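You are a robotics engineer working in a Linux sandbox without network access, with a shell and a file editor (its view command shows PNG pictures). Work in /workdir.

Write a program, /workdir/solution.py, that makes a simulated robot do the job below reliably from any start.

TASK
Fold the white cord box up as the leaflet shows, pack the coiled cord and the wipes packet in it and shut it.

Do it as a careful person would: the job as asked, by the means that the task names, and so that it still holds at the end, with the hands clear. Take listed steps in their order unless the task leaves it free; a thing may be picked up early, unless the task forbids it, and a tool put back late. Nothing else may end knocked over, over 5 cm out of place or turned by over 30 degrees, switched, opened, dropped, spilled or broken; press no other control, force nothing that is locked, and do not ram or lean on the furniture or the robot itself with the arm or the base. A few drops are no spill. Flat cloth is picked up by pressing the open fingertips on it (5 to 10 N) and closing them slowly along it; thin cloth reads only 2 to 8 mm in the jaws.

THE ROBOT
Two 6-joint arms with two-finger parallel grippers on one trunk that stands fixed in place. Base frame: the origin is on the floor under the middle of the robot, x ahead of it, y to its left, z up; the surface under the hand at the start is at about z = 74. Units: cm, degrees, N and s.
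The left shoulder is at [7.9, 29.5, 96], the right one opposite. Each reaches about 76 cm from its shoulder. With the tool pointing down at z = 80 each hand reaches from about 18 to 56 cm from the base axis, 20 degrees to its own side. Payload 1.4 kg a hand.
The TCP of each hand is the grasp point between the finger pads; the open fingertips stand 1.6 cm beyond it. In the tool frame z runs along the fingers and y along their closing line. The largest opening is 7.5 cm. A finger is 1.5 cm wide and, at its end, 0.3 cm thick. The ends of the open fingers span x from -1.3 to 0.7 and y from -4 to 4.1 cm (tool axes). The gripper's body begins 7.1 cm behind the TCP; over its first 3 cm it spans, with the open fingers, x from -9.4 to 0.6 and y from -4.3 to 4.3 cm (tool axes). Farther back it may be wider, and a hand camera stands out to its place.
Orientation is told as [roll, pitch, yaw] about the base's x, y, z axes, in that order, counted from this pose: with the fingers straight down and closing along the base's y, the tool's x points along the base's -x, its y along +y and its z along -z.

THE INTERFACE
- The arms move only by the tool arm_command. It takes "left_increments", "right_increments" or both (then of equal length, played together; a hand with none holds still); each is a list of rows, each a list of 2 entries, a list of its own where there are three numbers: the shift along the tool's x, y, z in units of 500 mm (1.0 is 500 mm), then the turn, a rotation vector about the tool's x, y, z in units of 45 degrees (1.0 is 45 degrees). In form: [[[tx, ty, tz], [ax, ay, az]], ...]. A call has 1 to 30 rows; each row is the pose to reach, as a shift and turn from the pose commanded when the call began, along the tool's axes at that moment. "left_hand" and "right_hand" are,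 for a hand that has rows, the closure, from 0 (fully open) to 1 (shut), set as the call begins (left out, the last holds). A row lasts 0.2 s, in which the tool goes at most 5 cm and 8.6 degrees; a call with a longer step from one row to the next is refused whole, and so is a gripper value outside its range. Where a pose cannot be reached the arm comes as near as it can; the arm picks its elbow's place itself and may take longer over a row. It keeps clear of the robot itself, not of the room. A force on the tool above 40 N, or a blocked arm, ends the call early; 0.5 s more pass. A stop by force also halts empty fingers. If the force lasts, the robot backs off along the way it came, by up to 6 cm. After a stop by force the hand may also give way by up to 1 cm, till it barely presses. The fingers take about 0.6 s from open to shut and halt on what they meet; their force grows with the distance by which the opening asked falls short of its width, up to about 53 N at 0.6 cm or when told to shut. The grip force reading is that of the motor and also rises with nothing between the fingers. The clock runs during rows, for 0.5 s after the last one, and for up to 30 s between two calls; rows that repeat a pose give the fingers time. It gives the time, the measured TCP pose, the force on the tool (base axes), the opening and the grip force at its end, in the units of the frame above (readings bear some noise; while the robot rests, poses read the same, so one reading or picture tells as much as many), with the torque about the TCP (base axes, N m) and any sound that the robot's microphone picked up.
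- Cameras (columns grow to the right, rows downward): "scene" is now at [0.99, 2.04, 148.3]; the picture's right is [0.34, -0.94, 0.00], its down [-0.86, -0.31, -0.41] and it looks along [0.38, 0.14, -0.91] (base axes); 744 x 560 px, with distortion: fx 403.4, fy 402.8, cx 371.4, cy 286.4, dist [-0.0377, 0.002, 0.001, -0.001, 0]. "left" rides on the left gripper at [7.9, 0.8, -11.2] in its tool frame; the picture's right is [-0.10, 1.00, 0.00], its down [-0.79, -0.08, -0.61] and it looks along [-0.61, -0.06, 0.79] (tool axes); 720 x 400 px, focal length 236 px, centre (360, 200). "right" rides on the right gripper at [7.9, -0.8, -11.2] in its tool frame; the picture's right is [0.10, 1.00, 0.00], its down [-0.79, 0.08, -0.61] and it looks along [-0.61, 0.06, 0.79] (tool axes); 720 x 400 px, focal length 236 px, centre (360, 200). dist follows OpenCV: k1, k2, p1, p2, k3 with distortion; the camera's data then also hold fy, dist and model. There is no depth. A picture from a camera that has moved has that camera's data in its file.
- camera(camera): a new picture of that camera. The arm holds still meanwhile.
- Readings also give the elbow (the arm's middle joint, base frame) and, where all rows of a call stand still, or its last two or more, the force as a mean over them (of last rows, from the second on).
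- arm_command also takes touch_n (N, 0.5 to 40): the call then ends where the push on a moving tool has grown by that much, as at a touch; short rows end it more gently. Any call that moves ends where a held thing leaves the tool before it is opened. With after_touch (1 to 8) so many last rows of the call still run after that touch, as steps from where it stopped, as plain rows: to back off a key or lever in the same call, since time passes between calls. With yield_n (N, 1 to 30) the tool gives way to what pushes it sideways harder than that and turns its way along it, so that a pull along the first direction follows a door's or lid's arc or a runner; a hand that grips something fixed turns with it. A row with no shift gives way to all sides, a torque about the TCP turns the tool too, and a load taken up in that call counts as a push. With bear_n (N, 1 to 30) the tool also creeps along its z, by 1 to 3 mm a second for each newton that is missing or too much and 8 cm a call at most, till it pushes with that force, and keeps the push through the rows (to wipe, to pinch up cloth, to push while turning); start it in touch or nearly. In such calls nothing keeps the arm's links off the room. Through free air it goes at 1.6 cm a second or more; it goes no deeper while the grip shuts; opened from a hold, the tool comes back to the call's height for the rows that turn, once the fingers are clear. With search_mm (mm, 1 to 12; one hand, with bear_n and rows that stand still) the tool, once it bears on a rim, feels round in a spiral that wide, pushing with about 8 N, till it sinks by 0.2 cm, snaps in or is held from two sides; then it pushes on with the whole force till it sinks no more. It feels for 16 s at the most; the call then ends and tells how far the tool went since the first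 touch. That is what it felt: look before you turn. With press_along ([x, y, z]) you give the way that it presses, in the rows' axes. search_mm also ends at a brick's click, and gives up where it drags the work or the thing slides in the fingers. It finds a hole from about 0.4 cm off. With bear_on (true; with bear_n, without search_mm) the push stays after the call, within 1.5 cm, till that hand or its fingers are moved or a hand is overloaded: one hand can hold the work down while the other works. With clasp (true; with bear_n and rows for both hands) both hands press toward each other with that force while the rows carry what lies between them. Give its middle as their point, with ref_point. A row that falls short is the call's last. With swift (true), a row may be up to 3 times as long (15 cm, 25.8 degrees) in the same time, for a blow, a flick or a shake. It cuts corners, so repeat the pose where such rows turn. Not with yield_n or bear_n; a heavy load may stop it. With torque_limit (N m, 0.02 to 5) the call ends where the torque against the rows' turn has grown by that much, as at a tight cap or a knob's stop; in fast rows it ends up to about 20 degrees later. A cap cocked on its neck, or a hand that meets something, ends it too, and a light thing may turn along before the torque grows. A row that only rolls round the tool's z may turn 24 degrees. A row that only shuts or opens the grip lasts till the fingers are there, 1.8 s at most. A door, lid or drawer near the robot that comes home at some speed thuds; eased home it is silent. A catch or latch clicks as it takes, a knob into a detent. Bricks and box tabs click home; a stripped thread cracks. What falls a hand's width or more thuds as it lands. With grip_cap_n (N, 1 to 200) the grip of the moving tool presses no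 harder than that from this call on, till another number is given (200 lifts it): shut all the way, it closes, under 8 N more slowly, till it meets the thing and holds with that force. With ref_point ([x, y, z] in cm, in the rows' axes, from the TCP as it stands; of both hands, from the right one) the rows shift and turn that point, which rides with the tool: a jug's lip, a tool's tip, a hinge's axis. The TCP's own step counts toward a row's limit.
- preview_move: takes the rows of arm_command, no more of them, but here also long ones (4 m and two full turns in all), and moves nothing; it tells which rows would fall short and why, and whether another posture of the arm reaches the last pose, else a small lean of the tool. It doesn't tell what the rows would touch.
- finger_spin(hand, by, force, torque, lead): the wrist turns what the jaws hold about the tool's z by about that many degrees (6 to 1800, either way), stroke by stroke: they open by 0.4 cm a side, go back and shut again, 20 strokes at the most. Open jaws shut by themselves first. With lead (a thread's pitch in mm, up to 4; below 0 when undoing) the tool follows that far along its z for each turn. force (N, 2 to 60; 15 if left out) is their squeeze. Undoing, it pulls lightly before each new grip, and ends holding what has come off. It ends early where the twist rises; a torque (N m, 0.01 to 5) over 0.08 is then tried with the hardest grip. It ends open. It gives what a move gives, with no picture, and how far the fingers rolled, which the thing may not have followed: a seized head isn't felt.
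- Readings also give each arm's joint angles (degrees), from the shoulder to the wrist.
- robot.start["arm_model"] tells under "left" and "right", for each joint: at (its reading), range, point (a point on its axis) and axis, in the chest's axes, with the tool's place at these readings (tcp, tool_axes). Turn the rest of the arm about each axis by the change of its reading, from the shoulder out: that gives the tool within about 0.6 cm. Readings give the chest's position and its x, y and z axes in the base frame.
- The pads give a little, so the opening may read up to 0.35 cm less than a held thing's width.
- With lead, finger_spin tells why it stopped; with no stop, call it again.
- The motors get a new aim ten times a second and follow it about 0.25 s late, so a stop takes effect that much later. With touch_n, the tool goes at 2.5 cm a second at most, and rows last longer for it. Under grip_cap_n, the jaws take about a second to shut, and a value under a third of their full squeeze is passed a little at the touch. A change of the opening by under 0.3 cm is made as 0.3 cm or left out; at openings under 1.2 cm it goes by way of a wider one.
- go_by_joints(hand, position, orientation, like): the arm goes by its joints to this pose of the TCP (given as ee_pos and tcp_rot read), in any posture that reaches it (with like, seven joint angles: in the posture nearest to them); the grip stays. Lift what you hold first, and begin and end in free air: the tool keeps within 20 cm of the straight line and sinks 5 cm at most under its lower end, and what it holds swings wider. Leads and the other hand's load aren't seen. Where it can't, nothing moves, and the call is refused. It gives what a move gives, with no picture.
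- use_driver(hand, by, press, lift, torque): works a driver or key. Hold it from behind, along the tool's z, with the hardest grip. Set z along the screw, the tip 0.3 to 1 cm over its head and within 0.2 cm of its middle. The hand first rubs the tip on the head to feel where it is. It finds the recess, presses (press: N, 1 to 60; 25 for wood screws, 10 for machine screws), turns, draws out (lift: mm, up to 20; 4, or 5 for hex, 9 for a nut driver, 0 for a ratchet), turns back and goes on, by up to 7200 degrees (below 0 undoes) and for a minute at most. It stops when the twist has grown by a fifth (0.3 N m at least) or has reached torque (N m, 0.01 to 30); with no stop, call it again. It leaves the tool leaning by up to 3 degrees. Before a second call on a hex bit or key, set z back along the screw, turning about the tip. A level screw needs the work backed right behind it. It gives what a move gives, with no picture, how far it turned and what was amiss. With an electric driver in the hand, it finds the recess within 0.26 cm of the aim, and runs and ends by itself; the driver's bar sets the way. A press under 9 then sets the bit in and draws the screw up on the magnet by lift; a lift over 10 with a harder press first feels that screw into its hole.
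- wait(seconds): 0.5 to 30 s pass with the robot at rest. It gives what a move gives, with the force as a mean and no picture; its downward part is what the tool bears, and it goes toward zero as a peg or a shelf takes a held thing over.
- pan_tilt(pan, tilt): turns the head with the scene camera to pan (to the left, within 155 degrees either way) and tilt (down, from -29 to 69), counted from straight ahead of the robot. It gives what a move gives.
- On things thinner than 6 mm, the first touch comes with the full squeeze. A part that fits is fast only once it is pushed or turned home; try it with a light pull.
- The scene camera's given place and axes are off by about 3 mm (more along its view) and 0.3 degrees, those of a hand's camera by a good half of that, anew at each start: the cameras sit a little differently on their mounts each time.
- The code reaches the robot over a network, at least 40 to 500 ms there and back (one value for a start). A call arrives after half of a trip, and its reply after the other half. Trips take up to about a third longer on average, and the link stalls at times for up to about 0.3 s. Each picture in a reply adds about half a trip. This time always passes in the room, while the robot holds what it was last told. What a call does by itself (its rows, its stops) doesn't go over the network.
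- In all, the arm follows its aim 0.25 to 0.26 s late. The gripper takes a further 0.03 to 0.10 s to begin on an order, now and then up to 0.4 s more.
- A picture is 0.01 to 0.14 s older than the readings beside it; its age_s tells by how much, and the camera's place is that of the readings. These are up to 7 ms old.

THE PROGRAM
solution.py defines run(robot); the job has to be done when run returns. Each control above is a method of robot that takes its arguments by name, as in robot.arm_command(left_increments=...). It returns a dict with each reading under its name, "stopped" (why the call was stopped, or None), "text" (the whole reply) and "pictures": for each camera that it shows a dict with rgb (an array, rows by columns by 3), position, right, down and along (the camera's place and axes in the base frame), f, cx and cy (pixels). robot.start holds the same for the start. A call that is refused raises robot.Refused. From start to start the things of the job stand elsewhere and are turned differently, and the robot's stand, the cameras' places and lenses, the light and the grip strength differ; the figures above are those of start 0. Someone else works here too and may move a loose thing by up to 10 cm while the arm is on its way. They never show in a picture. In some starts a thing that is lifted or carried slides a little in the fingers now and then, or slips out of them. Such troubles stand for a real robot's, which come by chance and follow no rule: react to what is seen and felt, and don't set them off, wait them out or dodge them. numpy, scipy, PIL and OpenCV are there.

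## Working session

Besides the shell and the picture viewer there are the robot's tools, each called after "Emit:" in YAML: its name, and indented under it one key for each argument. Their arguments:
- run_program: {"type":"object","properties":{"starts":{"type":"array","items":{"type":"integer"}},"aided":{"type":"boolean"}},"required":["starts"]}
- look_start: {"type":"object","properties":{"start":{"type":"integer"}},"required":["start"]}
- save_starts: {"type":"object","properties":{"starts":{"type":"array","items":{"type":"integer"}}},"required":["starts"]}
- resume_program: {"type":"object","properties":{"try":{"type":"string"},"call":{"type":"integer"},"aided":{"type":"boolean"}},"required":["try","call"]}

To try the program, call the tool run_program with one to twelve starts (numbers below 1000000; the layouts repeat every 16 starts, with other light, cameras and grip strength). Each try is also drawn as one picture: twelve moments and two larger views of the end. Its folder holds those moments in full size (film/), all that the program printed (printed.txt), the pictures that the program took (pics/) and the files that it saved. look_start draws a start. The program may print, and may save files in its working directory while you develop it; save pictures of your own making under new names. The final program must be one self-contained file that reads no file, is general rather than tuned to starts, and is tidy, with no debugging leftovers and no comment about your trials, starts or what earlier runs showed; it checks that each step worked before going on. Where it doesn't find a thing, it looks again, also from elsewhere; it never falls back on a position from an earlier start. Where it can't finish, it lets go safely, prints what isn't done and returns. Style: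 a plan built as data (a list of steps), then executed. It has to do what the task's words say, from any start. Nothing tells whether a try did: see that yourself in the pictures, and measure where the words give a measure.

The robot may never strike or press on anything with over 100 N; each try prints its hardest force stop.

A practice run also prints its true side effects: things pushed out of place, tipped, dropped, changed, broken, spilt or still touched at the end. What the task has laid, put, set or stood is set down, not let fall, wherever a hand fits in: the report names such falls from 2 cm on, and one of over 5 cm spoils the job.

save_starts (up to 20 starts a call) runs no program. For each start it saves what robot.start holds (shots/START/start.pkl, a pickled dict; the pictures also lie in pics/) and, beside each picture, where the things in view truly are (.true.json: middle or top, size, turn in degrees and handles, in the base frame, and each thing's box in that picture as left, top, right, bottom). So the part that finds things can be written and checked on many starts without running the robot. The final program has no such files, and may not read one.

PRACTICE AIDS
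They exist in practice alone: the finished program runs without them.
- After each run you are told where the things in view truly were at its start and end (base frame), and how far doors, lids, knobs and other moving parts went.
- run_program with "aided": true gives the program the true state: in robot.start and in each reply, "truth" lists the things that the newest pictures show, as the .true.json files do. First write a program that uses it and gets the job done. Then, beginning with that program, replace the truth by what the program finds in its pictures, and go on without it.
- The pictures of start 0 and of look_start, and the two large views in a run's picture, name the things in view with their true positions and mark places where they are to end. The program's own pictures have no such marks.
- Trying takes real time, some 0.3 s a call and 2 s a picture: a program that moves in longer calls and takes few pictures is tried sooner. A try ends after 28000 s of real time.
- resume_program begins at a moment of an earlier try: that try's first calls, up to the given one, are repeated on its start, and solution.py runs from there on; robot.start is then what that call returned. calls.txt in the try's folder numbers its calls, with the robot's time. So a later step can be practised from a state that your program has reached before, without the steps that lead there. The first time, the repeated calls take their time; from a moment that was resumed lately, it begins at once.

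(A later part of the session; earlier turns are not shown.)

```bash
cd /workdir && awk '/==== step 3/,0' runs/086_start57/log.txt | grep -v 'aside:\|rise:\|SIGHT' | cut -c1-210 | head -70; echo ...; tail -22 runs/086_start57/log.txt | cut -c1-200
```

```text
==== step 3 gauge the left hand in steep poses call 51 t 146
52 LOC 29.3 15.7 y-18.5  ||  | 29.4 15.6 74.1 y-18.5 t0 C(49.0 33.3 74.8 y-151 t0) W(22.5 -16.3 74.8 y-30 t0)
53 clear_away:1540>pick_up>come_over:976  l(11.0 19.6 7.2) e(-0.3 -0.2 -0.1) p(0 0 0) w4.00 |  | 29.4 15.6 74.1 y-18.5 t0 C(49.0 33.3 74.8 y-151 t0) W(22.5 -16.3 74.8 y-30 t0)
54 arrange:1449>clear_away>pick_up:1550  l(11.2 19.7 7.2) e(-0.1 -0.2 -0.1) p(0 0 0) w4.00 |  | 29.4 15.6 74.1 y-18.5 t0 C(49.0 33.3 74.8 y-151 t0) W(22.5 -16.3 74.8 y-30 t0)
56 THING cord 49.2 33.3 y-49 ||  29.4 15.6 74.1 y-18.5 t0 C(49.0 33.3 74.8 y-151 t0) W(22.5 -16.3 74.8 y-30 t0)
57 arrange:1449>clear_away>pick_up:1558  l(10.7 19.6 3.0) e(-0.6 -0.2 -0.3) p(0 0 0) w4.00 |  | 29.4 15.6 74.1 y-18.5 t0 C(49.0 33.3 74.8 y-151 t0) W(22.5 -16.3 74.8 y-30 t0)
58 arrange:1449>clear_away>pick_up:1559  l(11.3 20.0 3.0) e(-0.0 0.2 -0.3) p(0 0 0) w4.00 |  | 29.4 15.6 74.1 y-18.5 t0 C(49.0 33.3 74.8 y-151 t0) W(22.5 -16.3 74.8 y-30 t0)
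59 arrange:1449>clear_away>pick_up:1559  l(11.5 19.9 3.4) e(0.2 0.0 0.1) p(0 0 0) w4.00 |  | 29.4 15.6 74.1 y-18.5 t0 C(49.0 33.3 74.8 y-151 t0) W(22.5 -16.3 74.8 y-30 t0)
60 arrange:1449>clear_away>pick_up:1560  l(11.1 19.6 0.2) e(-0.3 -0.2 -0.1) p(0 0 0) w4.00 |  | 29.4 15.6 74.1 y-18.5 t0 C(49.0 33.3 74.8 y-151 t0) W(22.5 -16.3 74.8 y-30 t0)
61 arrange:1449>clear_away>pick_up:1561  l(11.4 19.8 0.2) e(0.0 0.0 -0.1) p(0 0 0) w1.47 |  | 29.4 15.6 74.1 y-18.5 t0 C(49.6 32.9 74.8 y-159 t0) W(22.5 -16.3 74.8 y-30 t0)
62 arrange:1449>clear_away>pick_up:1561  l(11.4 19.8 0.2) e(0.0 0.0 -0.1) p(0 0 0) w1.47 |  | 29.4 15.6 74.1 y-18.5 t0 C(49.6 32.9 74.8 y-159 t0) W(22.5 -16.3 74.8 y-30 t0)
63 pick_up:1564>rise>retreat:957  l(11.4 19.8 7.7) e(0.1 -0.0 -0.3) p(0 0 0) w1.47 |  | 29.4 15.6 74.1 y-18.5 t0 C(49.6 32.9 82.2 y-159 t0) W(22.5 -16.3 74.8 y-30 t0)
64 clear_away:1541>put_down>come_over:976  l(9.6 26.0 7.2) e(-0.2 0.2 -0.1) p(0 0 0) w1.48 |  | 29.4 15.6 74.1 y-18.7 t0 C(47.2 40.9 81.7 y-110 t0) W(22.5 -16.3 74.8 y-30 t0)
65 arrange:1449>clear_away>put_down:1575  l(10.0 25.6 7.1) e(0.2 -0.2 -0.2) p(0 0 0) w1.48 |  | 29.4 15.6 74.1 y-18.7 t0 C(47.3 40.6 81.5 y-110 t1) W(22.5 -16.3 74.8 y-30 t0)
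66 arrange:1449>clear_away>put_down:1575  l(9.8 25.8 7.2) e(-0.1 -0.0 -0.1) p(0 0 0) w1.48 |  | 29.4 15.6 74.1 y-18.7 t0 C(47.3 40.6 81.6 y-110 t1) W(22.5 -16.3 74.8 y-30 t0)
67 arrange:1449>clear_away>put_down:1576  l(9.7 25.8 0.3) e(-0.1 0.0 -0.0) p(0 0 0) w1.47 |  | 29.4 15.6 74.1 y-18.7 t0 C(47.2 40.6 74.8 y-110 t0) W(22.5 -16.3 74.8 y-30 t0)
68 clear_away:1541>put_down>release:1582  l(9.9 25.8 0.2) e(0.1 -0.0 -0.1) p(0 0 0) w3.97 |  | 29.4 15.6 74.1 y-18.7 t0 C(47.4 40.6 74.8 y-110 t0) W(22.5 -16.3 74.8 y-30 t0)
69 release:1583>rise>retreat:957  l(10.1 26.1 7.7) e(0.2 0.3 -0.3) p(0 0 0) w3.98 |  | 29.4 15.6 74.1 y-18.7 t0
71 LOC 29.3 15.7 y-18.5  ||  | 29.4 15.6 74.1 y-18.5 t0 C(47.4 40.6 74.8 y-110 t0) W(22.5 -16.3 74.8 y-30 t0)
71 THING wipes None ||  29.4 15.6 74.1 y-18.5 t0 C(47.4 40.6 74.8 y-110 t0) W(22.5 -16.3 74.8 y-30 t0)
73 THING wipes 23.8 -16.3 y-36 ||  29.4 15.6 74.1 y-18.5 t0 C(47.4 40.6 74.8 y-110 t0) W(22.5 -16.3 74.8 y-30 t0)
74 clear_away:1540>pick_up>come_over:976  r(4.4 32.3 7.4) e(-0.5 0.3 -0.1) p(0 0 0) w6.50 |  | 29.4 15.6 74.1 y-18.8 t0 C(47.4 40.6 74.8 y-110 t0) W(22.5 -16.3 74.8 y-30 t0)
75 arrange:1449>clear_away>pick_up:1550  r(4.6 32.1 7.3) e(-0.3 0.0 -0.1) p(0 0 0) w6.50 |  | 29.4 15.6 74.1 y-18.8 t0 C(47.4 40.6 74.8 y-110 t0) W(22.5 -16.3 74.8 y-30 t0)
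77 THING wipes 22.2 -16.1 y-31 ||  29.4 15.6 74.1 y-18.8 t0 C(47.4 40.6 74.8 y-110 t0) W(22.5 -16.3 74.8 y-30 t0)
78 arrange:1449>clear_away>pick_up:1558  r(2.5 33.4 3.3) e(-0.8 1.0 -0.1) p(0 0 0) w6.50 |  | 29.4 15.6 74.1 y-18.8 t0 C(47.4 40.6 74.8 y-110 t0) W(22.5 -16.3 74.8 y-30 t0)
79 arrange:1449>clear_away>pick_up:1559  r(3.5 32.2 3.1) e(0.2 -0.2 -0.3) p(0 0 0) w6.50 |  | 29.4 15.6 74.1 y-18.8 t0 C(47.4 40.6 74.8 y-110 t0) W(22.5 -16.3 74.8 y-30 t0)
80 arrange:1449>clear_away>pick_up:1559  r(3.7 32.1 3.7) e(0.4 -0.3 0.2) p(0 0 0) w6.50 |  | 29.4 15.6 74.1 y-18.8 t0 C(47.4 40.6 74.8 y-110 t0) W(22.5 -16.3 74.8 y-30 t0)
81 arrange:1449>clear_away>pick_up:1559  r(3.1 32.6 3.5) e(-0.2 0.2 0.1) p(0 0 0) w6.50 |  | 29.4 15.6 74.1 y-18.8 t0 C(47.4 40.6 74.8 y-110 t0) W(22.5 -16.3 74.8 y-30 t0)
82 arrange:1449>clear_away>pick_up:1559  r(3.3 32.5 3.5) e(-0.1 0.1 0.0) p(0 0 0) w6.50 |  | 29.4 15.6 74.1 y-18.8 t0 C(47.4 40.6 74.8 y-110 t0) W(22.5 -16.3 74.8 y-30 t0)
83 arrange:1449>clear_away>pick_up:1560  r(2.9 33.0 0.4) e(-0.4 0.5 -0.1) p(0 0 0) w6.50 |  | 29.4 15.6 74.1 y-18.8 t0 C(47.4 40.6 74.8 y-110 t0) W(22.5 -16.3 74.8 y-30 t0)
84 arrange:1449>clear_away>pick_up:1561  r(3.2 32.7 0.2) e(-0.2 0.3 -0.3) p(0 0 0) w4.11 |  | 29.4 15.6 74.1 y-18.8 t0 C(47.4 40.6 74.8 y-110 t0) W(22.4 -16.4 74.8 y-30 t0)
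85 arrange:1449>clear_away>pick_up:1561  r(3.2 32.7 0.2) e(-0.2 0.3 -0.3) p(0 0 0) w4.11 |  | 29.4 15.6 74.1 y-18.8 t0 C(47.4 40.6 74.8 y-110 t0) W(22.4 -16.4 74.8 y-30 t0)
86 pick_up:1564>rise>retreat:957  r(4.0 31.7 8.2) e(0.7 -0.7 0.2) p(0 0 0) w4.11 |  | 29.4 15.6 74.1 y-18.8 t0 C(47.4 40.6 74.8 y-110 t0) W(23.5 -15.8 83.0 y-30 t3)
87 clear_away:1541>put_down>come_over:976  r(33.9 26.7 6.8) e(-0.2 0.1 -0.6) p(0 0 0) w4.11 |  | 29.4 15.6 74.1 y-18.9 t0 C(47.4 40.6 74.8 y-110 t0) W(53.3 -20.3 80.9 y0 t4)
88 arrange:1449>clear_away>put_down:1575  r(33.8 26.8 6.8) e(-0.3 0.2 -0.6) p(0 0 0) w4.11 |  | 29.4 15.6 74.1 y-18.9 t0 C(47.4 40.6 74.8 y-110 t0) W(53.2 -20.4 80.9 y1 t3)
89 arrange:1449>clear_away>put_down:1575  r(34.2 26.7 7.6) e(0.1 0.0 0.1) p(0 0 0) w4.11 |  | 29.4 15.6 74.1 y-18.9 t0 C(47.4 40.6 74.8 y-110 t0) W(53.5 -20.3 81.5 y1 t4)
90 arrange:1449>clear_away>put_down:1576  r(34.3 26.6 0.8) e(0.2 0.0 0.4) p(0 0 0) w4.12 |  | 29.4 15.6 74.1 y-18.9 t0 C(47.4 40.6 74.8 y-110 t0) W(53.5 -20.3 74.9 y1 t0)
91 clear_away:1541>put_down>release:1582  r(34.3 26.6 0.9) e(0.2 -0.0 0.4) p(0 0 0) w6.51 |  | 29.4 15.6 74.1 y-18.9 t0 C(47.4 40.6 74.8 y-110 t0) W(53.5 -20.3 74.8 y1 t0)
92 release:1583>rise>retreat:957  r(34.3 26.8 7.9) e(0.1 0.1 -0.1) p(0 0 0) w6.51 |  | 29.4 15.6 74.1 y-18.9 t0
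94 LOC 29.3 15.7 y-18.5  ||  | 29.4 15.6 74.1 y-18.5 t0 C(47.4 40.6 74.8 y-110 t0) W(53.5 -20.3 74.8 y1 t0)
95 arrange:1454>carry_blank>approach:988  l(3.9 14.4 6.8) e(-0.1 0.1 -0.2) p(0 0 0) w0.00 r(3.7 14.5 6.7) e(-0.3 0.3 -0.3) p(0 0 0) w0.00 |  | 29.4 15.6 74.1 y-18.6 t0
96 LOC 29.3 15.7 y-18.4  ||  | 29.4 15.6 74.1 y-18.6 t0 C(47.4 40.6 74.8 y-110 t0) W(53.5 -20.3 74.8 y1 t0)
97 arrange:1454>carry_blank:1497  l(3.4 14.2 1.2) e(-0.6 -0.1 -0.3) p(0 0 0) w0.00 r(3.6 14.2 1.4) e(-0.4 -0.0 -0.1) p(0 0 0) w0.00 |  | 29.4 15.6 74.1 y-18.6 t0
98 arrange:1454>carry_blank:1498  l(3.7 14.1 1.3) e(-0.3 -0.2 -0.2) p(0 0 0) w0.00 r(4.0 14.2 1.4) e(-0.0 -0.1 -0.1) p(0 0 0) w0.00 |  | 29.4 15.6 74.1 y-18.6 t0
99 arrange:1454>carry_blank:1498  l(4.0 14.3 1.6) e(-0.0 0.0 0.1) p(0 0 0) w0.00 |  | 29.4 15.6 74.1 y-18.6 t0
100 arrange:1454>carry_blank:1499  l(3.3 9.4 1.7) e(-0.7 -3.9 0.5) p(-0 -8 0) w0.00 r(5.3 6.5 3.3) e(1.3 -6.8 2.1) p(0 -8 0) w0.00 |  | 28.5 12.5 74.2 y-17.2 t0
101 arrange:1454>carry_blank:1500  l(9.4 -1.2 2.1) e(2.2 -3.9 0.9) p(3 -8 0) w0.00 r(15.5 17.7 2.3) e(-0.1 -4.9 1.1) p(-3 -8 0) w0.00 |  | 28.5 12.5 74.2 y-17.2 t0
102 arrange:1454>carry_blank:1501  l(6.8 3.5 0.5) e(-0.1 -0.0 -0.1) p(0 0 0) w0.00 r(15.9 23.0 0.6) e(-0.0 -0.5 0.0) p(0 0 0) w0.00 |  | 28.5 12.5 74.2 y-16.9 t0
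106 LOC 28.3 12.6 y-17.2  ||  | 28.5 12.5 74.2 y-16.8 t0 C(47.4 40.6 74.8 y-110 t0) W(53.5 -20.3 74.8 y1 t0)
107 arrange:1454>carry_blank>approach:988  l(4.0 14.2 6.9) e(0.0 -0.1 -0.1) p(0 0 0) w0.00 r(4.1 14.9 7.1) e(0.1 0.7 0.1) p(0 0 0) w0.00 |  | 28.5 12.5 74.2 y-16.9 t0
108 LOC 28.4 12.6 y-17.1  ||  | 28.5 12.5 74.2 y-16.9 t0 C(47.4 40.6 74.8 y-110 t0) W(53.5 -20.3 74.8 y1 t0)
109 arrange:1454>carry_blank:1497  l(3.4 14.0 1.4) e(-0.6 -0.3 -0.1) p(0 0 0) w0.00 r(3.8 14.9 1.5) e(-0.2 0.7 -0.0) p(0 0 0) w0.00 |  | 28.5 12.5 74.2 y-16.9 t0
110 arrange:1454>carry_blank:1498  l(4.5 14.4 1.4) e(0.5 0.2 -0.1) p(0 0 0) w0.00 r(4.2 13.9 1.4) e(0.2 -0.4 -0.1) p(0 0 0) w0.00 |  | 28.5 12.5 74.2 y-16.9 t0
111 arrange:1454>carry_blank:1498  l(4.0 14.2 1.4) e(0.0 -0.0 -0.1) p(0 0 0) w0.00 r(4.2 14.4 1.3) e(0.2 0.1 -0.2) p(0 0 0) w0.00 |  | 28.5 12.5 74.2 y-16.9 t0
112 arrange:1454>carry_blank:1498  r(3.9 14.5 1.4) e(-0.1 0.3 -0.1) p(0 0 0) w0.00 |  | 28.5 12.5 74.2 y-16.9 t0
113 arrange:1454>carry_blank:1498  r(4.0 14.3 1.5) e(-0.0 0.1 0.0) p(0 0 0) w0.00 |  | 28.5 12.5 74.2 y-16.9 t0
114 arrange:1454>carry_blank:1499  l(3.6 9.4 1.6) e(-0.4 -3.9 0.4) p(0 -8 0) w0.00 r(5.4 6.4 3.3) e(1.4 -6.8 2.1) p(-0 -8 0) w0.00 |  | 27.7 9.3 74.2 y-15.2 t0
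115 arrange:1454>carry_blank:1500  l(8.9 1.9 2.1) e(1.6 -3.8 0.9) p(2 -8 0) w0.00 r(15.1 14.9 2.5) e(0.0 -4.8 1.3) p(-2 -8 0) w0.00 |  | 27.7 9.3 74.2 y-15.2 t0
116 arrange:1454>carry_blank:1501  l(7.0 6.4 0.5) e(-0.0 -0.2 -0.1) p(0 0 0) w0.00 r(15.3 20.3 0.5) e(-0.1 -0.4 -0.1) p(0 0 0) w0.00 |  | 27.7 9.3 74.2 y-15.2 t0
120 LOC 27.5 9.4 y-15.4  ||  | 27.7 9.3 74.2 y-15.1 t0 C(47.4 40.6 74.8 y-110 t0) W(53.5 -20.3 74.8 y1 t0)
121 arrange:1454>carry_blank>approach:988  l(4.0 14.2 6.8) e(-0.0 -0.1 -0.2) p(0 0 0) w0.00 r(3.5 14.6 6.9) e(-0.5 0.3 -0.1) p(0 0 0) w0.00 |  | 27.7 9.3 74.2 y-15.2 t0
122 LOC 27.6 9.4 y-15.3  ||  | 27.7 9.3 74.2 y-15.2 t0 C(47.4 40.6 74.8 y-110 t0) W(53.5 -20.3 74.8 y1 t0)
123 arrange:1454>carry_blank:1497  l(3.2 14.1 1.6) e(-0.8 -0.1 0.1) p(0 0 0) w0.00 r(3.4 14.6 1.4) e(-0.6 0.3 -0.1) p(0 0 0) w0.00 |  | 27.7 9.3 74.2 y-15.2 t0
124 arrange:1454>carry_blank:1498  l(4.1 14.3 1.2) e(0.1 -0.0 -0.3) p(0 0 0) w0.00 r(4.6 13.5 1.7) e(0.6 -0.8 0.2) p(0 0 0) w0.00 |  | 27.7 9.3 74.2 y-15.2 t0
125 arrange:1454>carry_blank:1498  l(4.0 14.4 1.7) e(0.0 0.2 0.2) p(0 0 0) w0.00 r(4.1 14.1 1.6) e(0.1 -0.2 0.1) p(0 0 0) w0.00 |  | 27.7 9.3 74.2 y-15.2 t0
126 arrange:1454>carry_blank:1498  l(4.4 14.2 1.6) e(0.4 -0.0 0.1) p(0 0 0) w0.00 r(4.0 14.3 1.5) e(0.0 0.0 0.0) p(0 0 0) w0.00 |  | 27.7 9.3 74.2 y-15.2 t0
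127 arrange:1454>carry_blank:1498  l(3.7 14.3 1.3) e(-0.3 0.0 -0.2) p(0 0 0) w0.00 |  | 27.7 9.3 74.2 y-15.2 t0
128 arrange:1454>carry_blank:1498  l(4.2 14.2 1.6) e(0.2 -0.0 0.1) p(0 0 0) w0.00 |  | 27.7 9.3 74.2 y-15.2 t0
129 arrange:1454>carry_blank:1499  l(3.8 9.8 1.6) e(-0.2 -3.4 0.4) p(0 -8 0) w0.00 r(5.9 6.9 3.3) e(1.9 -6.4 2.1) p(-0 -8 0) w0.00 |  | 27.1 6.8 74.2 y-14.2 t0
130 arrange:1454>carry_blank:1500  l(8.8 4.9 2.1) e(1.4 -3.8 0.9) p(2 -8 0) w0.00 r(14.6 12.1 2.4) e(0.2 -4.7 1.2) p(-2 -8 0) w0.00 |  | 27.1 6.8 74.2 y-14.2 t0
...
684 close_front:1216>click_tabs:1199  r(0.1 5.8 1.9) e(0.1 -0.2 -0.1) p(0 0 0) w1.77 | Ls90 Rs89 Lf90 Rf90 Lb91 Rb78 F89 T87 I77 B2 | 33.1 -0.2 74.4 y87.9 t2
685 close_front:1216>click_tabs:1200  r(0.1 5.8 2.2) e(0.1 -0.2 0.2) p(0 0 0) w1.22 | Ls89 Rs89 Lf90 Rf90 Lb91 Rb78 F89 T73 I100 B4 | 33.1 -0.1 74.6 y87.9 t4
686 close_front:1216>click_tabs:1200  r(0.1 5.8 2.2) e(0.1 -0.2 0.2) p(0 0 0) w1.17 | Ls89 Rs89 Lf90 Rf90 Lb91 Rb78 F89 T72 I102 B4 | 33.1 -0.1 74.6 y87.9 t4
687 close_front:1216>click_tabs:1200  r(0.1 5.8 2.2) e(0.1 -0.1 0.2) p(0 0 0) w1.16 | Ls89 Rs89 Lf90 Rf90 Lb91 Rb78 F89 T72 I102 B4 | 33.1 -0.1 74.6 y87.9 t4
688 close_front:1216>click_tabs:1201  r(0.0 6.4 -0.3) e(0.0 0.4 -1.4) p(0 0 -18) w1.13 | Ls88 Rs88 Lf90 Rf90 Lb90 Rb78 F90 T70 I107 | 33.1 -0.5 74.3 y88.4 t1
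689 close_front:1216>click_tabs>ease:950  r(0.0 6.4 -0.1) e(0.0 0.4 -1.2) p(0 0 0) w1.12 | Ls88 Rs88 Lf90 Rf90 Lb90 Rb78 F90 T70 I108 | 33.1 -0.5 74.3 y88.4 t1
690 close_front:1216>click_tabs:1203  r(-0.1 6.5 -0.0) e(-0.1 0.6 -1.1) p(0 0 0) w2.04 | Ls88 Rs88 Lf90 Rf90 Lb90 Rb78 F90 T70 I107 | 33.0 -0.4 74.3 y88.6 t1
691 close_front:1216>click_tabs:1198  r(0.2 6.3 1.7) e(0.2 0.4 -0.3) p(0 0 0) w2.02 | Ls88 Rs88 Lf90 Rf90 Lb90 Rb78 F90 T70 I107 | 33.0 -0.4 74.3 y88.6 t1
692 close_front:1216>click_tabs:1199  r(0.4 6.2 2.2) e(0.4 0.3 0.2) p(0 0 0) w0.90 | Ls88 Rs88 Lf90 Rf90 Lb90 Rb78 F90 T70 I110 | 33.1 -0.3 74.4 y88.3 t1
693 close_front:1216>click_tabs:1199  r(0.4 6.2 2.2) e(0.4 0.3 0.2) p(0 0 0) w0.90 | Ls88 Rs88 Lf90 Rf90 Lb90 Rb78 F90 T70 I110 | 33.1 -0.3 74.4 y88.2 t1
   SOUND 694 heard: click, click
   STOP 694 stopped in row 9 (right hand): the force on the tool passed its limit at 40 N (the readings are from after the stop); the commanded pose is now the me
694 close_front:1216>click_tabs:1201  r(0.2 6.5 -0.1) e(0.2 0.5 -1.2) p(0 0 -18) w0.92 | Ls89 Rs89 Lf90 Rf90 Lb90 Rb78 F90 T81 I100 | 33.0 -0.6 74.3 y88.4 t1
## Could not roll the front wall over the ears till its tabs click: a move was cut short: stopped in row 9 (right hand): the force on the tool passed its limit at 40 N (the readings are from after the
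695 let_go:1631  r(0.2 6.4 -0.0) e(-0.0 -0.1 0.1) p(0 0 0) w0.92 | Ls89 Rs89 Lf90 Rf90 Lb90 Rb78 F90 T81 I100 | 33.0 -0.5 74.3 y88.4 t1
696 let_go:1643  r(0.2 6.6 -0.0) e(-0.1 0.1 0.1) p(0 0 0) w4.41 | Ls89 Rs89 Lf90 Rf90 Lb90 Rb78 F90 T80 I99 | 33.0 -0.1 74.3 y88.4 t1
697 let_go:1644>withdraw>retreat:957  r(0.6 6.2 6.3) e(0.4 -0.2 -0.6) p(0 0 0) w4.42 | Ls89 Rs89 Lf90 Rf90 Lb90 Rb78 F90 T80 I99 | 33.0 -0.1 74.3 y88.4 t1
698 aside:982>rise>retreat:957  r(0.5 6.4 7.5) e(0.3 -0.0 -0.5) p(0 0 0) w4.42 | Ls89 Rs89 Lf90 Rf90 Lb90 Rb78 F90 T80 I99 | 33.0 -0.1 74.3 y88.4 t1
699 let_go:1645>aside:984  l(-4.4 34.9 24.5) e(0.1 -0.1 0.1) p(0 0 0) w0.00 r(-1.5 34.7 23.9) e(0.1 -0.2 -0.5) p(0 0 0) w4.42 | T80 | 33.0 -0.1 74.3 y89.1 t1
==== end 11 False T80 | 33.0 -0.1 74.3 y89.1 t1 W(55.4 -23.0 74.8 y-12 t0)
##   at call 701 T80 | 33.0 -0.1 74.3 y89.1 t1
## calls 701 T80 | 33.0 -0.1 74.3 y89.1 t1 W(55.4 -23.0 74.8 y-12 t0) [(694, 'click, click')]
```

```bash
cd /workdir && cat src/b_arm.py | sed -n 1,200p
```

```text
# ---------------------------------------------------------------- one arm

JOINTS = [0, 1, 3, 4, 5, 6]                 # the readings' joints that really move
FRICTION = np.array([0.40, 1.25, 0.85, 0.70, 0.62, 0.65])   # degrees a joint trails its command
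STIFFNESS = np.array([80.0, 80.0, 80.0, 10.0, 10.0, 10.0])  # N m a radian
TRAIL_BIAS = np.array([0.0, 0.0, -0.2, 0.0, 0.0, 0.0])
# Prior spread of: joint offsets (6), base turn and shift (6), tool turn and shift (6), backlash (6)
ERROR_SPREAD = np.array([2, 3, 3, 3, 3, 3, .7, 1.2, .7, 1.5, 1, 1, 1.5, .5, 2, .25, .25, .25, .25, .05, .05, .1, .1, .15])
STAND = (14.4, 85.0)                        # x of the front and z of the top of the robot's own stand
BERTH = 1.0                                 # how far the hands are to stay from it
HAND_BALLS = np.array([(8.3, 0, -12.7, 3.2), (-2, 2.2, -4.4, 5.4), (-2, -2.2, -4.4, 5.4), (-8.2, 0, -9.5, 5.5)])    # x, y, z, radius


class Arm:
    """Kinematics of one arm, and the learned difference between its readings and its true pose."""

    def __init__(self, side, start):
        model = start["arm_model"][side]
        chest = pose(start["chest position"], np.array(start["chest axes"], float).T)
        self.side = side
        self.zero = np.array(model["at"], float)[JOINTS]
        self.limits = np.array(model["range"], float)[JOINTS]
        self.points = apply(chest, np.array(model["point"])[JOINTS])
        self.axes = np.array(model["axis"], float)[JOINTS] @ chest[:3, :3].T
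        self.axes /= np.linalg.norm(self.axes, axis=1)[:, None]
        self.home = chest @ pose(model["tcp"], Rotation.from_matrix(np.array(model["tool_axes"]).T).as_matrix())
        self.cross = np.array([[[0, -z, y], [z, 0, -x], [-y, x, 0]] for x, y, z in self.axes])
        self.cross2 = self.cross @ self.cross
        self.error = np.zeros(len(ERROR_SPREAD))
        self.sightings = []
        self.play = np.zeros(6)             # the side, -1 to 1, from which each joint came
        self.lead = np.zeros(6)             # how far each joint's command is ahead of its aim
        self.push = np.zeros(3)             # the force that the fingertips are to exert
        self.q = None
        self.read(start)
        self.command = self.reading
        self.aim = self.sent = self.q.copy()

    def read(self, reply):
        self.reading = pose(reply[self.side + "_ee_pos"], rpy(*reply[self.side + "_tcp_rot"]))
        q = self.solve(self.reading, np.array(reply[self.side + "_joint angles"], float)[JOINTS], margin=-9)[0]
        self.moved = np.zeros(6) if self.q is None else q - self.q
        self.play = np.clip(self.play + self.moved / 0.3, -1, 1)
        self.q = q
        self.width = reply[self.side + "_gripper_width"]
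        self.force = np.array(reply[self.side + "_ft_force"], float)

    def chain(self, q):
        """The nominal tool pose, and each joint's point and axis."""
        angles = np.radians(q - self.zero)
        turns = np.eye(3) + np.sin(angles)[:, None, None] * self.cross + (1 - np.cos(angles))[:, None, None] * self.cross2
        rotation, shift, points, axes = np.eye(3), np.zeros(3), [], []
        for point, axis, step in zip(self.points, self.axes, turns):
            points.append(rotation @ point + shift)
            axes.append(rotation @ axis)
            rotation = rotation @ step
            shift = points[-1] - rotation @ point
        return pose(shift, rotation) @ self.home, np.array(points), np.array(axes)

    def solve(self, target, seed, margin=2.5):
        """Joint angles for a nominal pose, and by how much (cm) they miss it."""
        q = np.array(seed, float)
        for _ in range(40):
            tool, points, axes = self.chain(q)
            gap = np.r_[target[:3, 3] - tool[:3, 3], 0.2 * to_rotvec(target[:3, :3] @ tool[:3, :3].T)]
            if np.linalg.norm(gap) < 2e-3:
                break
            jacobian = np.r_[np.radians(np.cross(axes, tool[:3, 3] - points).T), 0.2 * axes.T]
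            step = np.linalg.solve(jacobian.T @ jacobian + 1e-4 * np.eye(6), jacobian.T @ gap)
            moved = np.clip(q + step * min(1, 25 / np.abs(step).max()), self.limits[:, 0] + margin, self.limits[:, 1] - margin)
            if np.abs(moved - q).max() < 1e-3:
                break
            q = moved
        return q, np.linalg.norm(gap)

    def base_error(self, error):
        return pose(self.points[0]) @ small_pose(error[6:12]) @ pose(-self.points[0])

    def seen_pose(self, q, play, error):
        return self.base_error(error) @ self.chain(q + error[:6] - error[18:] * play)[0] @ small_pose(error[12:18])

    def true_pose(self):
        return self.seen_pose(self.q, self.play, self.error)

    def joints_for(self, target, seed):
        """Joint readings at which the real fingers are at the target (backlash aside), and the miss."""
        nominal = inverse(self.base_error(self.error)) @ target @ inverse(small_pose(self.error[12:18]))
        offset = self.error[:6]
        self.limits += offset[:, None]
        q, miss = self.solve(nominal, seed + offset)
        self.limits -= offset[:, None]
        return q - offset, miss

    def clearance(self, q):
        """How far the hand stays from the robot's stand."""
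        centres = apply(self.chain(q)[0], HAND_BALLS[:, :3])[:, ::2]
        return (np.linalg.norm(np.maximum(centres - STAND, 0), axis=1) - HAND_BALLS[:, 3]).min()

    def learn(self):
        """Fit the error model to all sightings: (joints, play, seen tool pose, weight matrix)."""
        def misfit(x):
            error = x * ERROR_SPREAD
            rows = [x]
            for q, play, seen, weight in self.sightings:
                gap = inverse(seen) @ self.seen_pose(q, play, error)
                rows.append(weight @ np.r_[to_rotvec(gap[:3, :3]), gap[:3, 3]])
            return np.concatenate(rows)
        fit = least_squares(misfit, self.error / ERROR_SPREAD, loss="soft_l1", f_scale=2.0, max_nfev=12)
        self.error = fit.x * ERROR_SPREAD

    def commands(self, path, pushes):
        """Nominal poses to command so that the real fingers follow the path and push, soft joints and all."""
        out = []
        for target, self.push in zip(path, pushes):
            q, miss = self.joints_for(target, self.aim)
            if miss > 0.25:
                raise Failure("the %s arm cannot reach %s" % (self.side, np.round(target[:3, 3], 1)))
            self.lead = np.clip(self.lead + (q - self.aim) * FRICTION / 0.15, -FRICTION, FRICTION)
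            self.aim = q
            out.append(self.command_now())
        return out

    def give(self):
        """Degrees that each joint gives way for each newton at the fingertips."""
        tool, points, axes = self.chain(self.aim)
        return np.degrees(np.cross(axes, apply(tool, (0, 0, TIP)) - points) / 100 / STIFFNESS[:, None])

    def command_now(self):
        self.sent = self.aim + self.lead + self.error[18:] * np.clip(self.lead / FRICTION, -1, 1) + self.give() @ self.push
        return self.chain(np.clip(self.sent + TRAIL_BIAS, self.limits[:, 0] + 0.7, self.limits[:, 1] - 0.7))[0]

    def tip_stiffness(self):
        """Force at the fingertips for each cm that they are pushed aside."""
        tool, points, axes = self.chain(self.aim)
        levers = np.cross(axes, apply(tool, (0, 0, TIP)) - points)
        return np.linalg.inv(levers.T @ (levers / STIFFNESS[:, None]) / 100)

    def adapt(self, limit):
        """Tell the load on the fingertips from the joints' friction, and aim anew with it."""
        give, ahead = self.give(), self.sent - self.q
        load = np.clip(give @ self.push, ahead - FRICTION, ahead + FRICTION)
        load = np.where(self.moved * np.sign(self.lead) > 0.1, ahead - np.sign(self.lead) * FRICTION, load)
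        push = np.linalg.lstsq(give / FRICTION[:, None], load / FRICTION, rcond=None)[0]
        rest = np.clip(load - give @ push, -FRICTION, FRICTION)
        self.push = np.minimum(push * min(1, limit / (np.linalg.norm(push) + 1e-9)), (limit, limit, 2))
        gap = self.aim + self.error[18:] * self.play - self.q
        self.lead = np.sign(np.where(np.abs(gap) > 0.06, gap, self.lead)) * FRICTION + 0.9 * rest
        return self.command_now()

    def correct(self):
        """The next command that takes the joints from where they stick to their aim."""
        gap = self.aim + self.error[18:] * self.play - self.q
        for j in range(6):
            if abs(gap[j]) > 0.06:
                same_way = gap[j] * self.lead[j] > 0
                self.lead[j] = self.lead[j] + gap[j] if same_way else np.sign(gap[j]) * FRICTION[j] * 0.95
        self.lead = np.clip(self.lead, -2.5 * FRICTION, 2.5 * FRICTION)
        return self.command_now()
```

```bash
cd /workdir && grep 'SIGHT\|====' runs/086_start57/log.txt | cut -c1-150 | head -48; grep 'hold_at_once:1005' runs/086_start57/log.txt | cut -c1-140; for r in runs/086_start*; do echo $r; grep 'carry_blank:1499' $r/log.txt | cut -c1-150 | head -2; done
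```

```text
==== step 0 find the blank, the cord and the wipes call 0 t 0
==== end 0 True  | 29.4 15.6 74.1 y-18.5 t0 C(49.0 33.3 74.8 y-151 t0) W(22.5 -16.3 74.8 y-30 t0)
==== step 1 gauge the left hand call 7 t 19
11 SIGHT left [-0.   0.3 -1.6] [-0.22 -0.13 -0.14] after [-0.  0. -0.] [-0. -0. -0.]
14 SIGHT left [ 2.2 -0.4  1.3] [-0.53 -0.58 -0.15] after [-0.1  0.  -0. ] [ 0.   -0.02 -0.01]
17 SIGHT left [-0.4  0.   1.3] [-0.05  0.28  0.01] after [ 0. -0. -0.] [-0.01  0.01  0.01]
20 SIGHT left [-0. -0. -1.] [-0.15  0.12  0.02] after [ 0.1  0.1 -0.1] [-0.02  0.04  0.  ]
23 SIGHT left [-0.4 -0.5  1.5] [-0.13  0.18  0.1 ] after [-0.  0.  0.] [-0.02  0.    0.02]
26 SIGHT left [0.9 0.9 2.9] [ 0.36  0.07 -0.05] after [-0.1  0.1  0. ] [ 0.   -0.01 -0.02]
==== end 1 True  | 29.4 15.6 74.1 y-18.5 t0 C(49.0 33.3 74.8 y-151 t0) W(22.5 -16.3 74.8 y-30 t0)
==== step 2 gauge the right hand call 29 t 82
33 SIGHT right [0.4 1.2 0.4] [ 0.05 -0.4   0.48] after [-0. -0. -0.] [-0. -0.  0.]
36 SIGHT right [-2.4 -0.2 -1.5] [-0.32  0.78  0.04] after [ 0. -0.  0.] [ 0.    0.02 -0.01]
39 SIGHT right [ 0.5  0.5 -1.4] [ 0.06 -0.2   0.16] after [-0.1 -0.   0. ] [-0.03 -0.01  0.08]
42 SIGHT right [ 1.1 -0.4  2.7] [-0.27 -0.35  0.02] after [0.1 0.  0.1] [-0.03 -0.01 -0.03]
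45 SIGHT right [ 0.5 -0.3 -1.6] [-0.2  -0.35  0.14] after [-0.   0.1 -0. ] [-0.04 -0.04  0.04]
48 SIGHT right [-0.8  1.1 -2.7] [ 0.21 -0.38 -0.03] after [-0. -0. -0.] [-0.01 -0.04  0.02]
==== end 2 True  | 29.4 15.6 74.1 y-18.5 t0 C(49.0 33.3 74.8 y-151 t0) W(22.5 -16.3 74.8 y-30 t0)
==== step 3 gauge the left hand in steep poses call 51 t 146
==== end 3 False  | 26.0 1.7 74.2 y-13.7 t0 C(47.4 40.6 74.8 y-110 t0) W(53.5 -20.3 74.8 y1 t0)
==== step 3 gauge the left hand in steep poses call 165 t 501
==== end 3 False  | 24.0 -11.0 74.2 y-11.7 t0 C(47.4 40.6 74.8 y-110 t0) W(54.1 -22.4 74.8 y0 t0)
==== step 3 gauge the left hand in steep poses call 280 t 754
==== end 3 False  | 24.5 -16.6 74.2 y-8.4 t0 C(47.4 40.6 74.8 y-110 t0) W(54.3 -23.4 74.8 y0 t0)
==== step 3 gauge the left hand in steep poses call 412 t 1073
431 SIGHT left [ 2.6 -1.5  1.5] [-1.05 -0.6   0.12] after [0.  0.2 0.1] [-0.14 -0.01 -0.02]
434 SIGHT left [-2.1 -0.3 -1.8] [-0.12  0.66  0.05] after [0.2 0.1 0.1] [-0.03 -0.   -0.01]
437 SIGHT left [0.4 0.  2.5] [0.12 0.28 0.14] after [0.1 0.  0.1] [0.05 0.04 0.07]
440 SIGHT left [-0.2 -0.   0.7] [-0.14  0.17  0.05] after [-0. -0. -0.] [-0.01  0.01  0.04]
==== end 3 True  | 33.4 2.8 74.1 y0.3 t0 C(47.4 40.6 74.8 y-110 t0) W(55.4 -23.0 74.8 y-12 t0)
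==== step 4 gauge the right hand in steep poses call 443 t 1182
448 SIGHT right [-2.5 -2.  -1.4] [-1.28  0.88  0.27] after [-0.  -0.1  0.1] [-0.2  -0.    0.12]
451 SIGHT right [ 2.3 -0.7  1.9] [-0.19 -0.9   0.05] after [-0.2  0.1  0. ] [-0.02 -0.02 -0.02]
454 SIGHT right [-0.  -0.2 -2.2] [-0.09 -0.15  0.12] after [-0.  -0.   0.1] [-0.02  0.    0.08]
457 SIGHT right [-0.2  0.5 -2. ] [-0.15 -0.45 -0.15] after [-0.5  0.4  0. ] [-0.07 -0.13 -0.12]
==== end 4 True  | 33.4 2.8 74.1 y0.3 t0 C(47.4 40.6 74.8 y-110 t0) W(55.4 -23.0 74.8 y-12 t0)
==== step 5 fold up the right side call 460 t 1209
==== end 5 True Rs83 | 33.2 2.9 74.1 y-0.3 t0 C(47.4 40.6 74.8 y-110 t0) W(55.4 -23.0 74.8 y-12 t0)
==== step 6 fold up the left side call 485 t 1317
==== end 6 True Ls83 | 32.6 2.0 74.1 y4.1 t0 C(47.4 40.6 74.8 y-110 t0) W(55.4 -23.0 74.8 y-12 t0)
==== step 7 fold in the right back ear call 512 t 1398
==== end 7 True Ls83 | 32.5 2.0 74.2 y3.4 t0 C(47.4 40.6 74.8 y-110 t0) W(55.4 -23.0 74.8 y-12 t0)
==== step 8 fold in the left back ear call 534 t 1479
==== end 8 True Ls75 Lb92 | 32.5 2.0 74.2 y3.4 t0 C(47.4 40.6 74.8 y-110 t0) W(55.4 -23.0 74.8 y-12 t0)
==== step 9 fold in the left front ear call 558 t 1578
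==== end 9 True  | 33.3 -0.7 74.2 y0.0 t0 C(47.4 40.6 74.8 y-110 t0) W(55.4 -23.0 74.8 y-12 t0)
==== step 10 fold in the right front ear call 595 t 1742
==== end 10 True  | 33.3 -0.7 74.2 y0.0 t0 C(47.4 40.6 74.8 y-110 t0) W(55.4 -23.0 74.8 y-12 t0)
465 fold_side:1038>hold>hold_at_once:1005  l(4.3 12.9 0.2) e(-0.2 0.1 -0.1) p(0 0 -14) w0.00 |  | 33.4 2.8 74.2 y0.4 t0
476 fold_side:1040>hold_at_once:1005  l(-0.1 2.1 0.1) e(-0.1 0.1 -0.2) p(0 0 -20) w0.00 | Rs21 | 33.3 2.9 74.1 y0.0 t0
490 fold_side:1038>hold>hold_at_once:1005  r(3.5 7.8 -0.3) e(-0.5 -0.1 -0.6) p(-0 -3 -13) w0.00 | Rs79 | 33.2 2.9 74.1 y-0.2 t0
503 fold_side:1040>hold_at_once:1005  r(-0.5 2.4 -0.5) e(-0.5 0.4 -0.8) p(0 0 -20) w0.00 | Ls18 Rs79 | 32.6 2.0 74.1 y3.5 t0
517 fold_ear:1082>hold>hold_at_once:1005  l(15.8 6.7 0.1) e(-0.2 0.2 -0.2) p(0 0 -16) w0.00 | Ls83 Rs79 | 32.6 2.0 74.2 y3.6 t0
539 fold_ear:1082>hold>hold_at_once:1005  r(15.6 6.7 -0.3) e(-0.4 0.2 -0.6) p(0 0 -16) w0.00 | Ls83 Rs75 Rb90 | 32.5 2.0 74.2 y3.6 t0
579 fold_ear:1082>hold>hold_at_once:1005  l(-0.3 15.3 0.2) e(-0.3 0.3 -0.1) p(0 0 -16) w0.00 | Ls75 Rs82 Lb91 Rb90 | 33.6 -0.7 74.2 y89.2 t0
600 fold_ear:1082>hold>hold_at_once:1005  l(-0.3 15.2 0.2) e(-0.3 0.2 -0.1) p(0 0 -16) w0.00 | Ls83 Rs81 Lf85 Lb91 Rb90 | 33.3 -0.7 74.2 y88
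632 roll_front_wall:1182>raise_front_wall>hold_at_once:1005  l(-2.2 0.7 0.2) e(-0.7 0.5 -0.1) p(0 0 -20) w0.00 | Ls83 Rs82 Lf85 Rf84 Lb91 Rb
runs/086_start44
100 arrange:1454>carry_blank:1499  l(3.4 13.1 1.0) e(-0.6 -0.1 -0.2) p(0 -8 0) w0.00 r(4.2 12.9 1.0) e(0.2 -0.4 -0.2) p(-0 -8 0) w0.00 |  | 32.8 5.0 7
runs/086_start45
runs/086_start47
99 arrange:1454>carry_blank:1499  l(3.7 13.3 1.1) e(-0.3 -0.0 -0.1) p(-0 -8 0) w0.00 r(3.8 12.9 1.1) e(-0.2 -0.4 -0.1) p(0 -8 0) w0.00 |  | 33.6 4.5 7
runs/086_start48
100 arrange:1454>carry_blank:1499  l(-4.5 13.6 1.1) e(-0.0 0.3 -0.1) p(0 -8 0) w0.00 r(-4.3 12.8 1.2) e(0.2 -0.5 0.0) p(-0 -8 0) w0.00 |  | 41.1 10.9 
runs/086_start49
107 arrange:1454>carry_blank:1499  l(3.6 12.4 1.0) e(-0.4 -0.9 -0.2) p(-0 -8 0) w0.00 r(3.9 13.3 0.9) e(-0.1 0.0 -0.3) p(0 -8 0) w0.00 |  | 40.3 -8.5 
runs/086_start50
115 arrange:1454>carry_blank:1499  l(4.4 13.1 1.0) e(0.4 -0.2 -0.2) p(0 -8 0) w0.00 r(3.4 13.2 0.8) e(-0.6 -0.1 -0.4) p(-0 -8 0) w0.00 |  | 28.6 -1.9 
runs/086_start51
102 arrange:1454>carry_blank:1499  l(4.2 12.9 1.1) e(0.2 -0.4 -0.1) p(0 -8 0) w0.00 r(3.3 12.7 0.8) e(-0.7 -0.5 -0.4) p(-0 -8 0) w0.00 | Rs2 | 38.3 0.
runs/086_start52
99 arrange:1454>carry_blank:1499  l(3.9 12.9 0.9) e(-0.1 -0.4 -0.3) p(-0 -8 0) w0.00 r(3.9 12.7 0.9) e(-0.1 -0.6 -0.3) p(0 -8 0) w0.00 |  | 37.6 4.7 7
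runs/086_start53
100 arrange:1454>carry_blank:1499  l(4.5 13.4 1.1) e(0.5 0.1 -0.1) p(-0 -8 0) w0.00 r(3.4 12.8 0.6) e(-0.6 -0.5 -0.6) p(0 -8 0) w0.00 |  | 32.9 7.5 74
runs/086_start56
96 arrange:1454>carry_blank:1499  l(3.8 13.4 1.2) e(-0.2 0.1 -0.0) p(-0 -8 0) w0.00 r(4.2 12.8 0.9) e(0.2 -0.4 -0.3) p(0 -8 0) w0.00 |  | 31.4 12.0 75
runs/086_start57
100 arrange:1454>carry_blank:1499  l(3.3 9.4 1.7) e(-0.7 -3.9 0.5) p(-0 -8 0) w0.00 r(5.3 6.5 3.3) e(1.3 -6.8 2.1) p(0 -8 0) w0.00 |  | 28.5 12.5 74.2
114 arrange:1454>carry_blank:1499  l(3.6 9.4 1.6) e(-0.4 -3.9 0.4) p(0 -8 0) w0.00 r(5.4 6.4 3.3) e(1.4 -6.8 2.1) p(-0 -8 0) w0.00 |  | 27.7 9.3 74.2 
runs/086_start58
100 arrange:1454>carry_blank:1499  l(3.5 13.1 0.7) e(-0.5 -0.2 -0.5) p(0 -8 0) w0.00 r(4.2 12.9 1.0) e(0.2 -0.4 -0.2) p(-0 -8 0) w0.00 |  | 36.3 -3.2 
```

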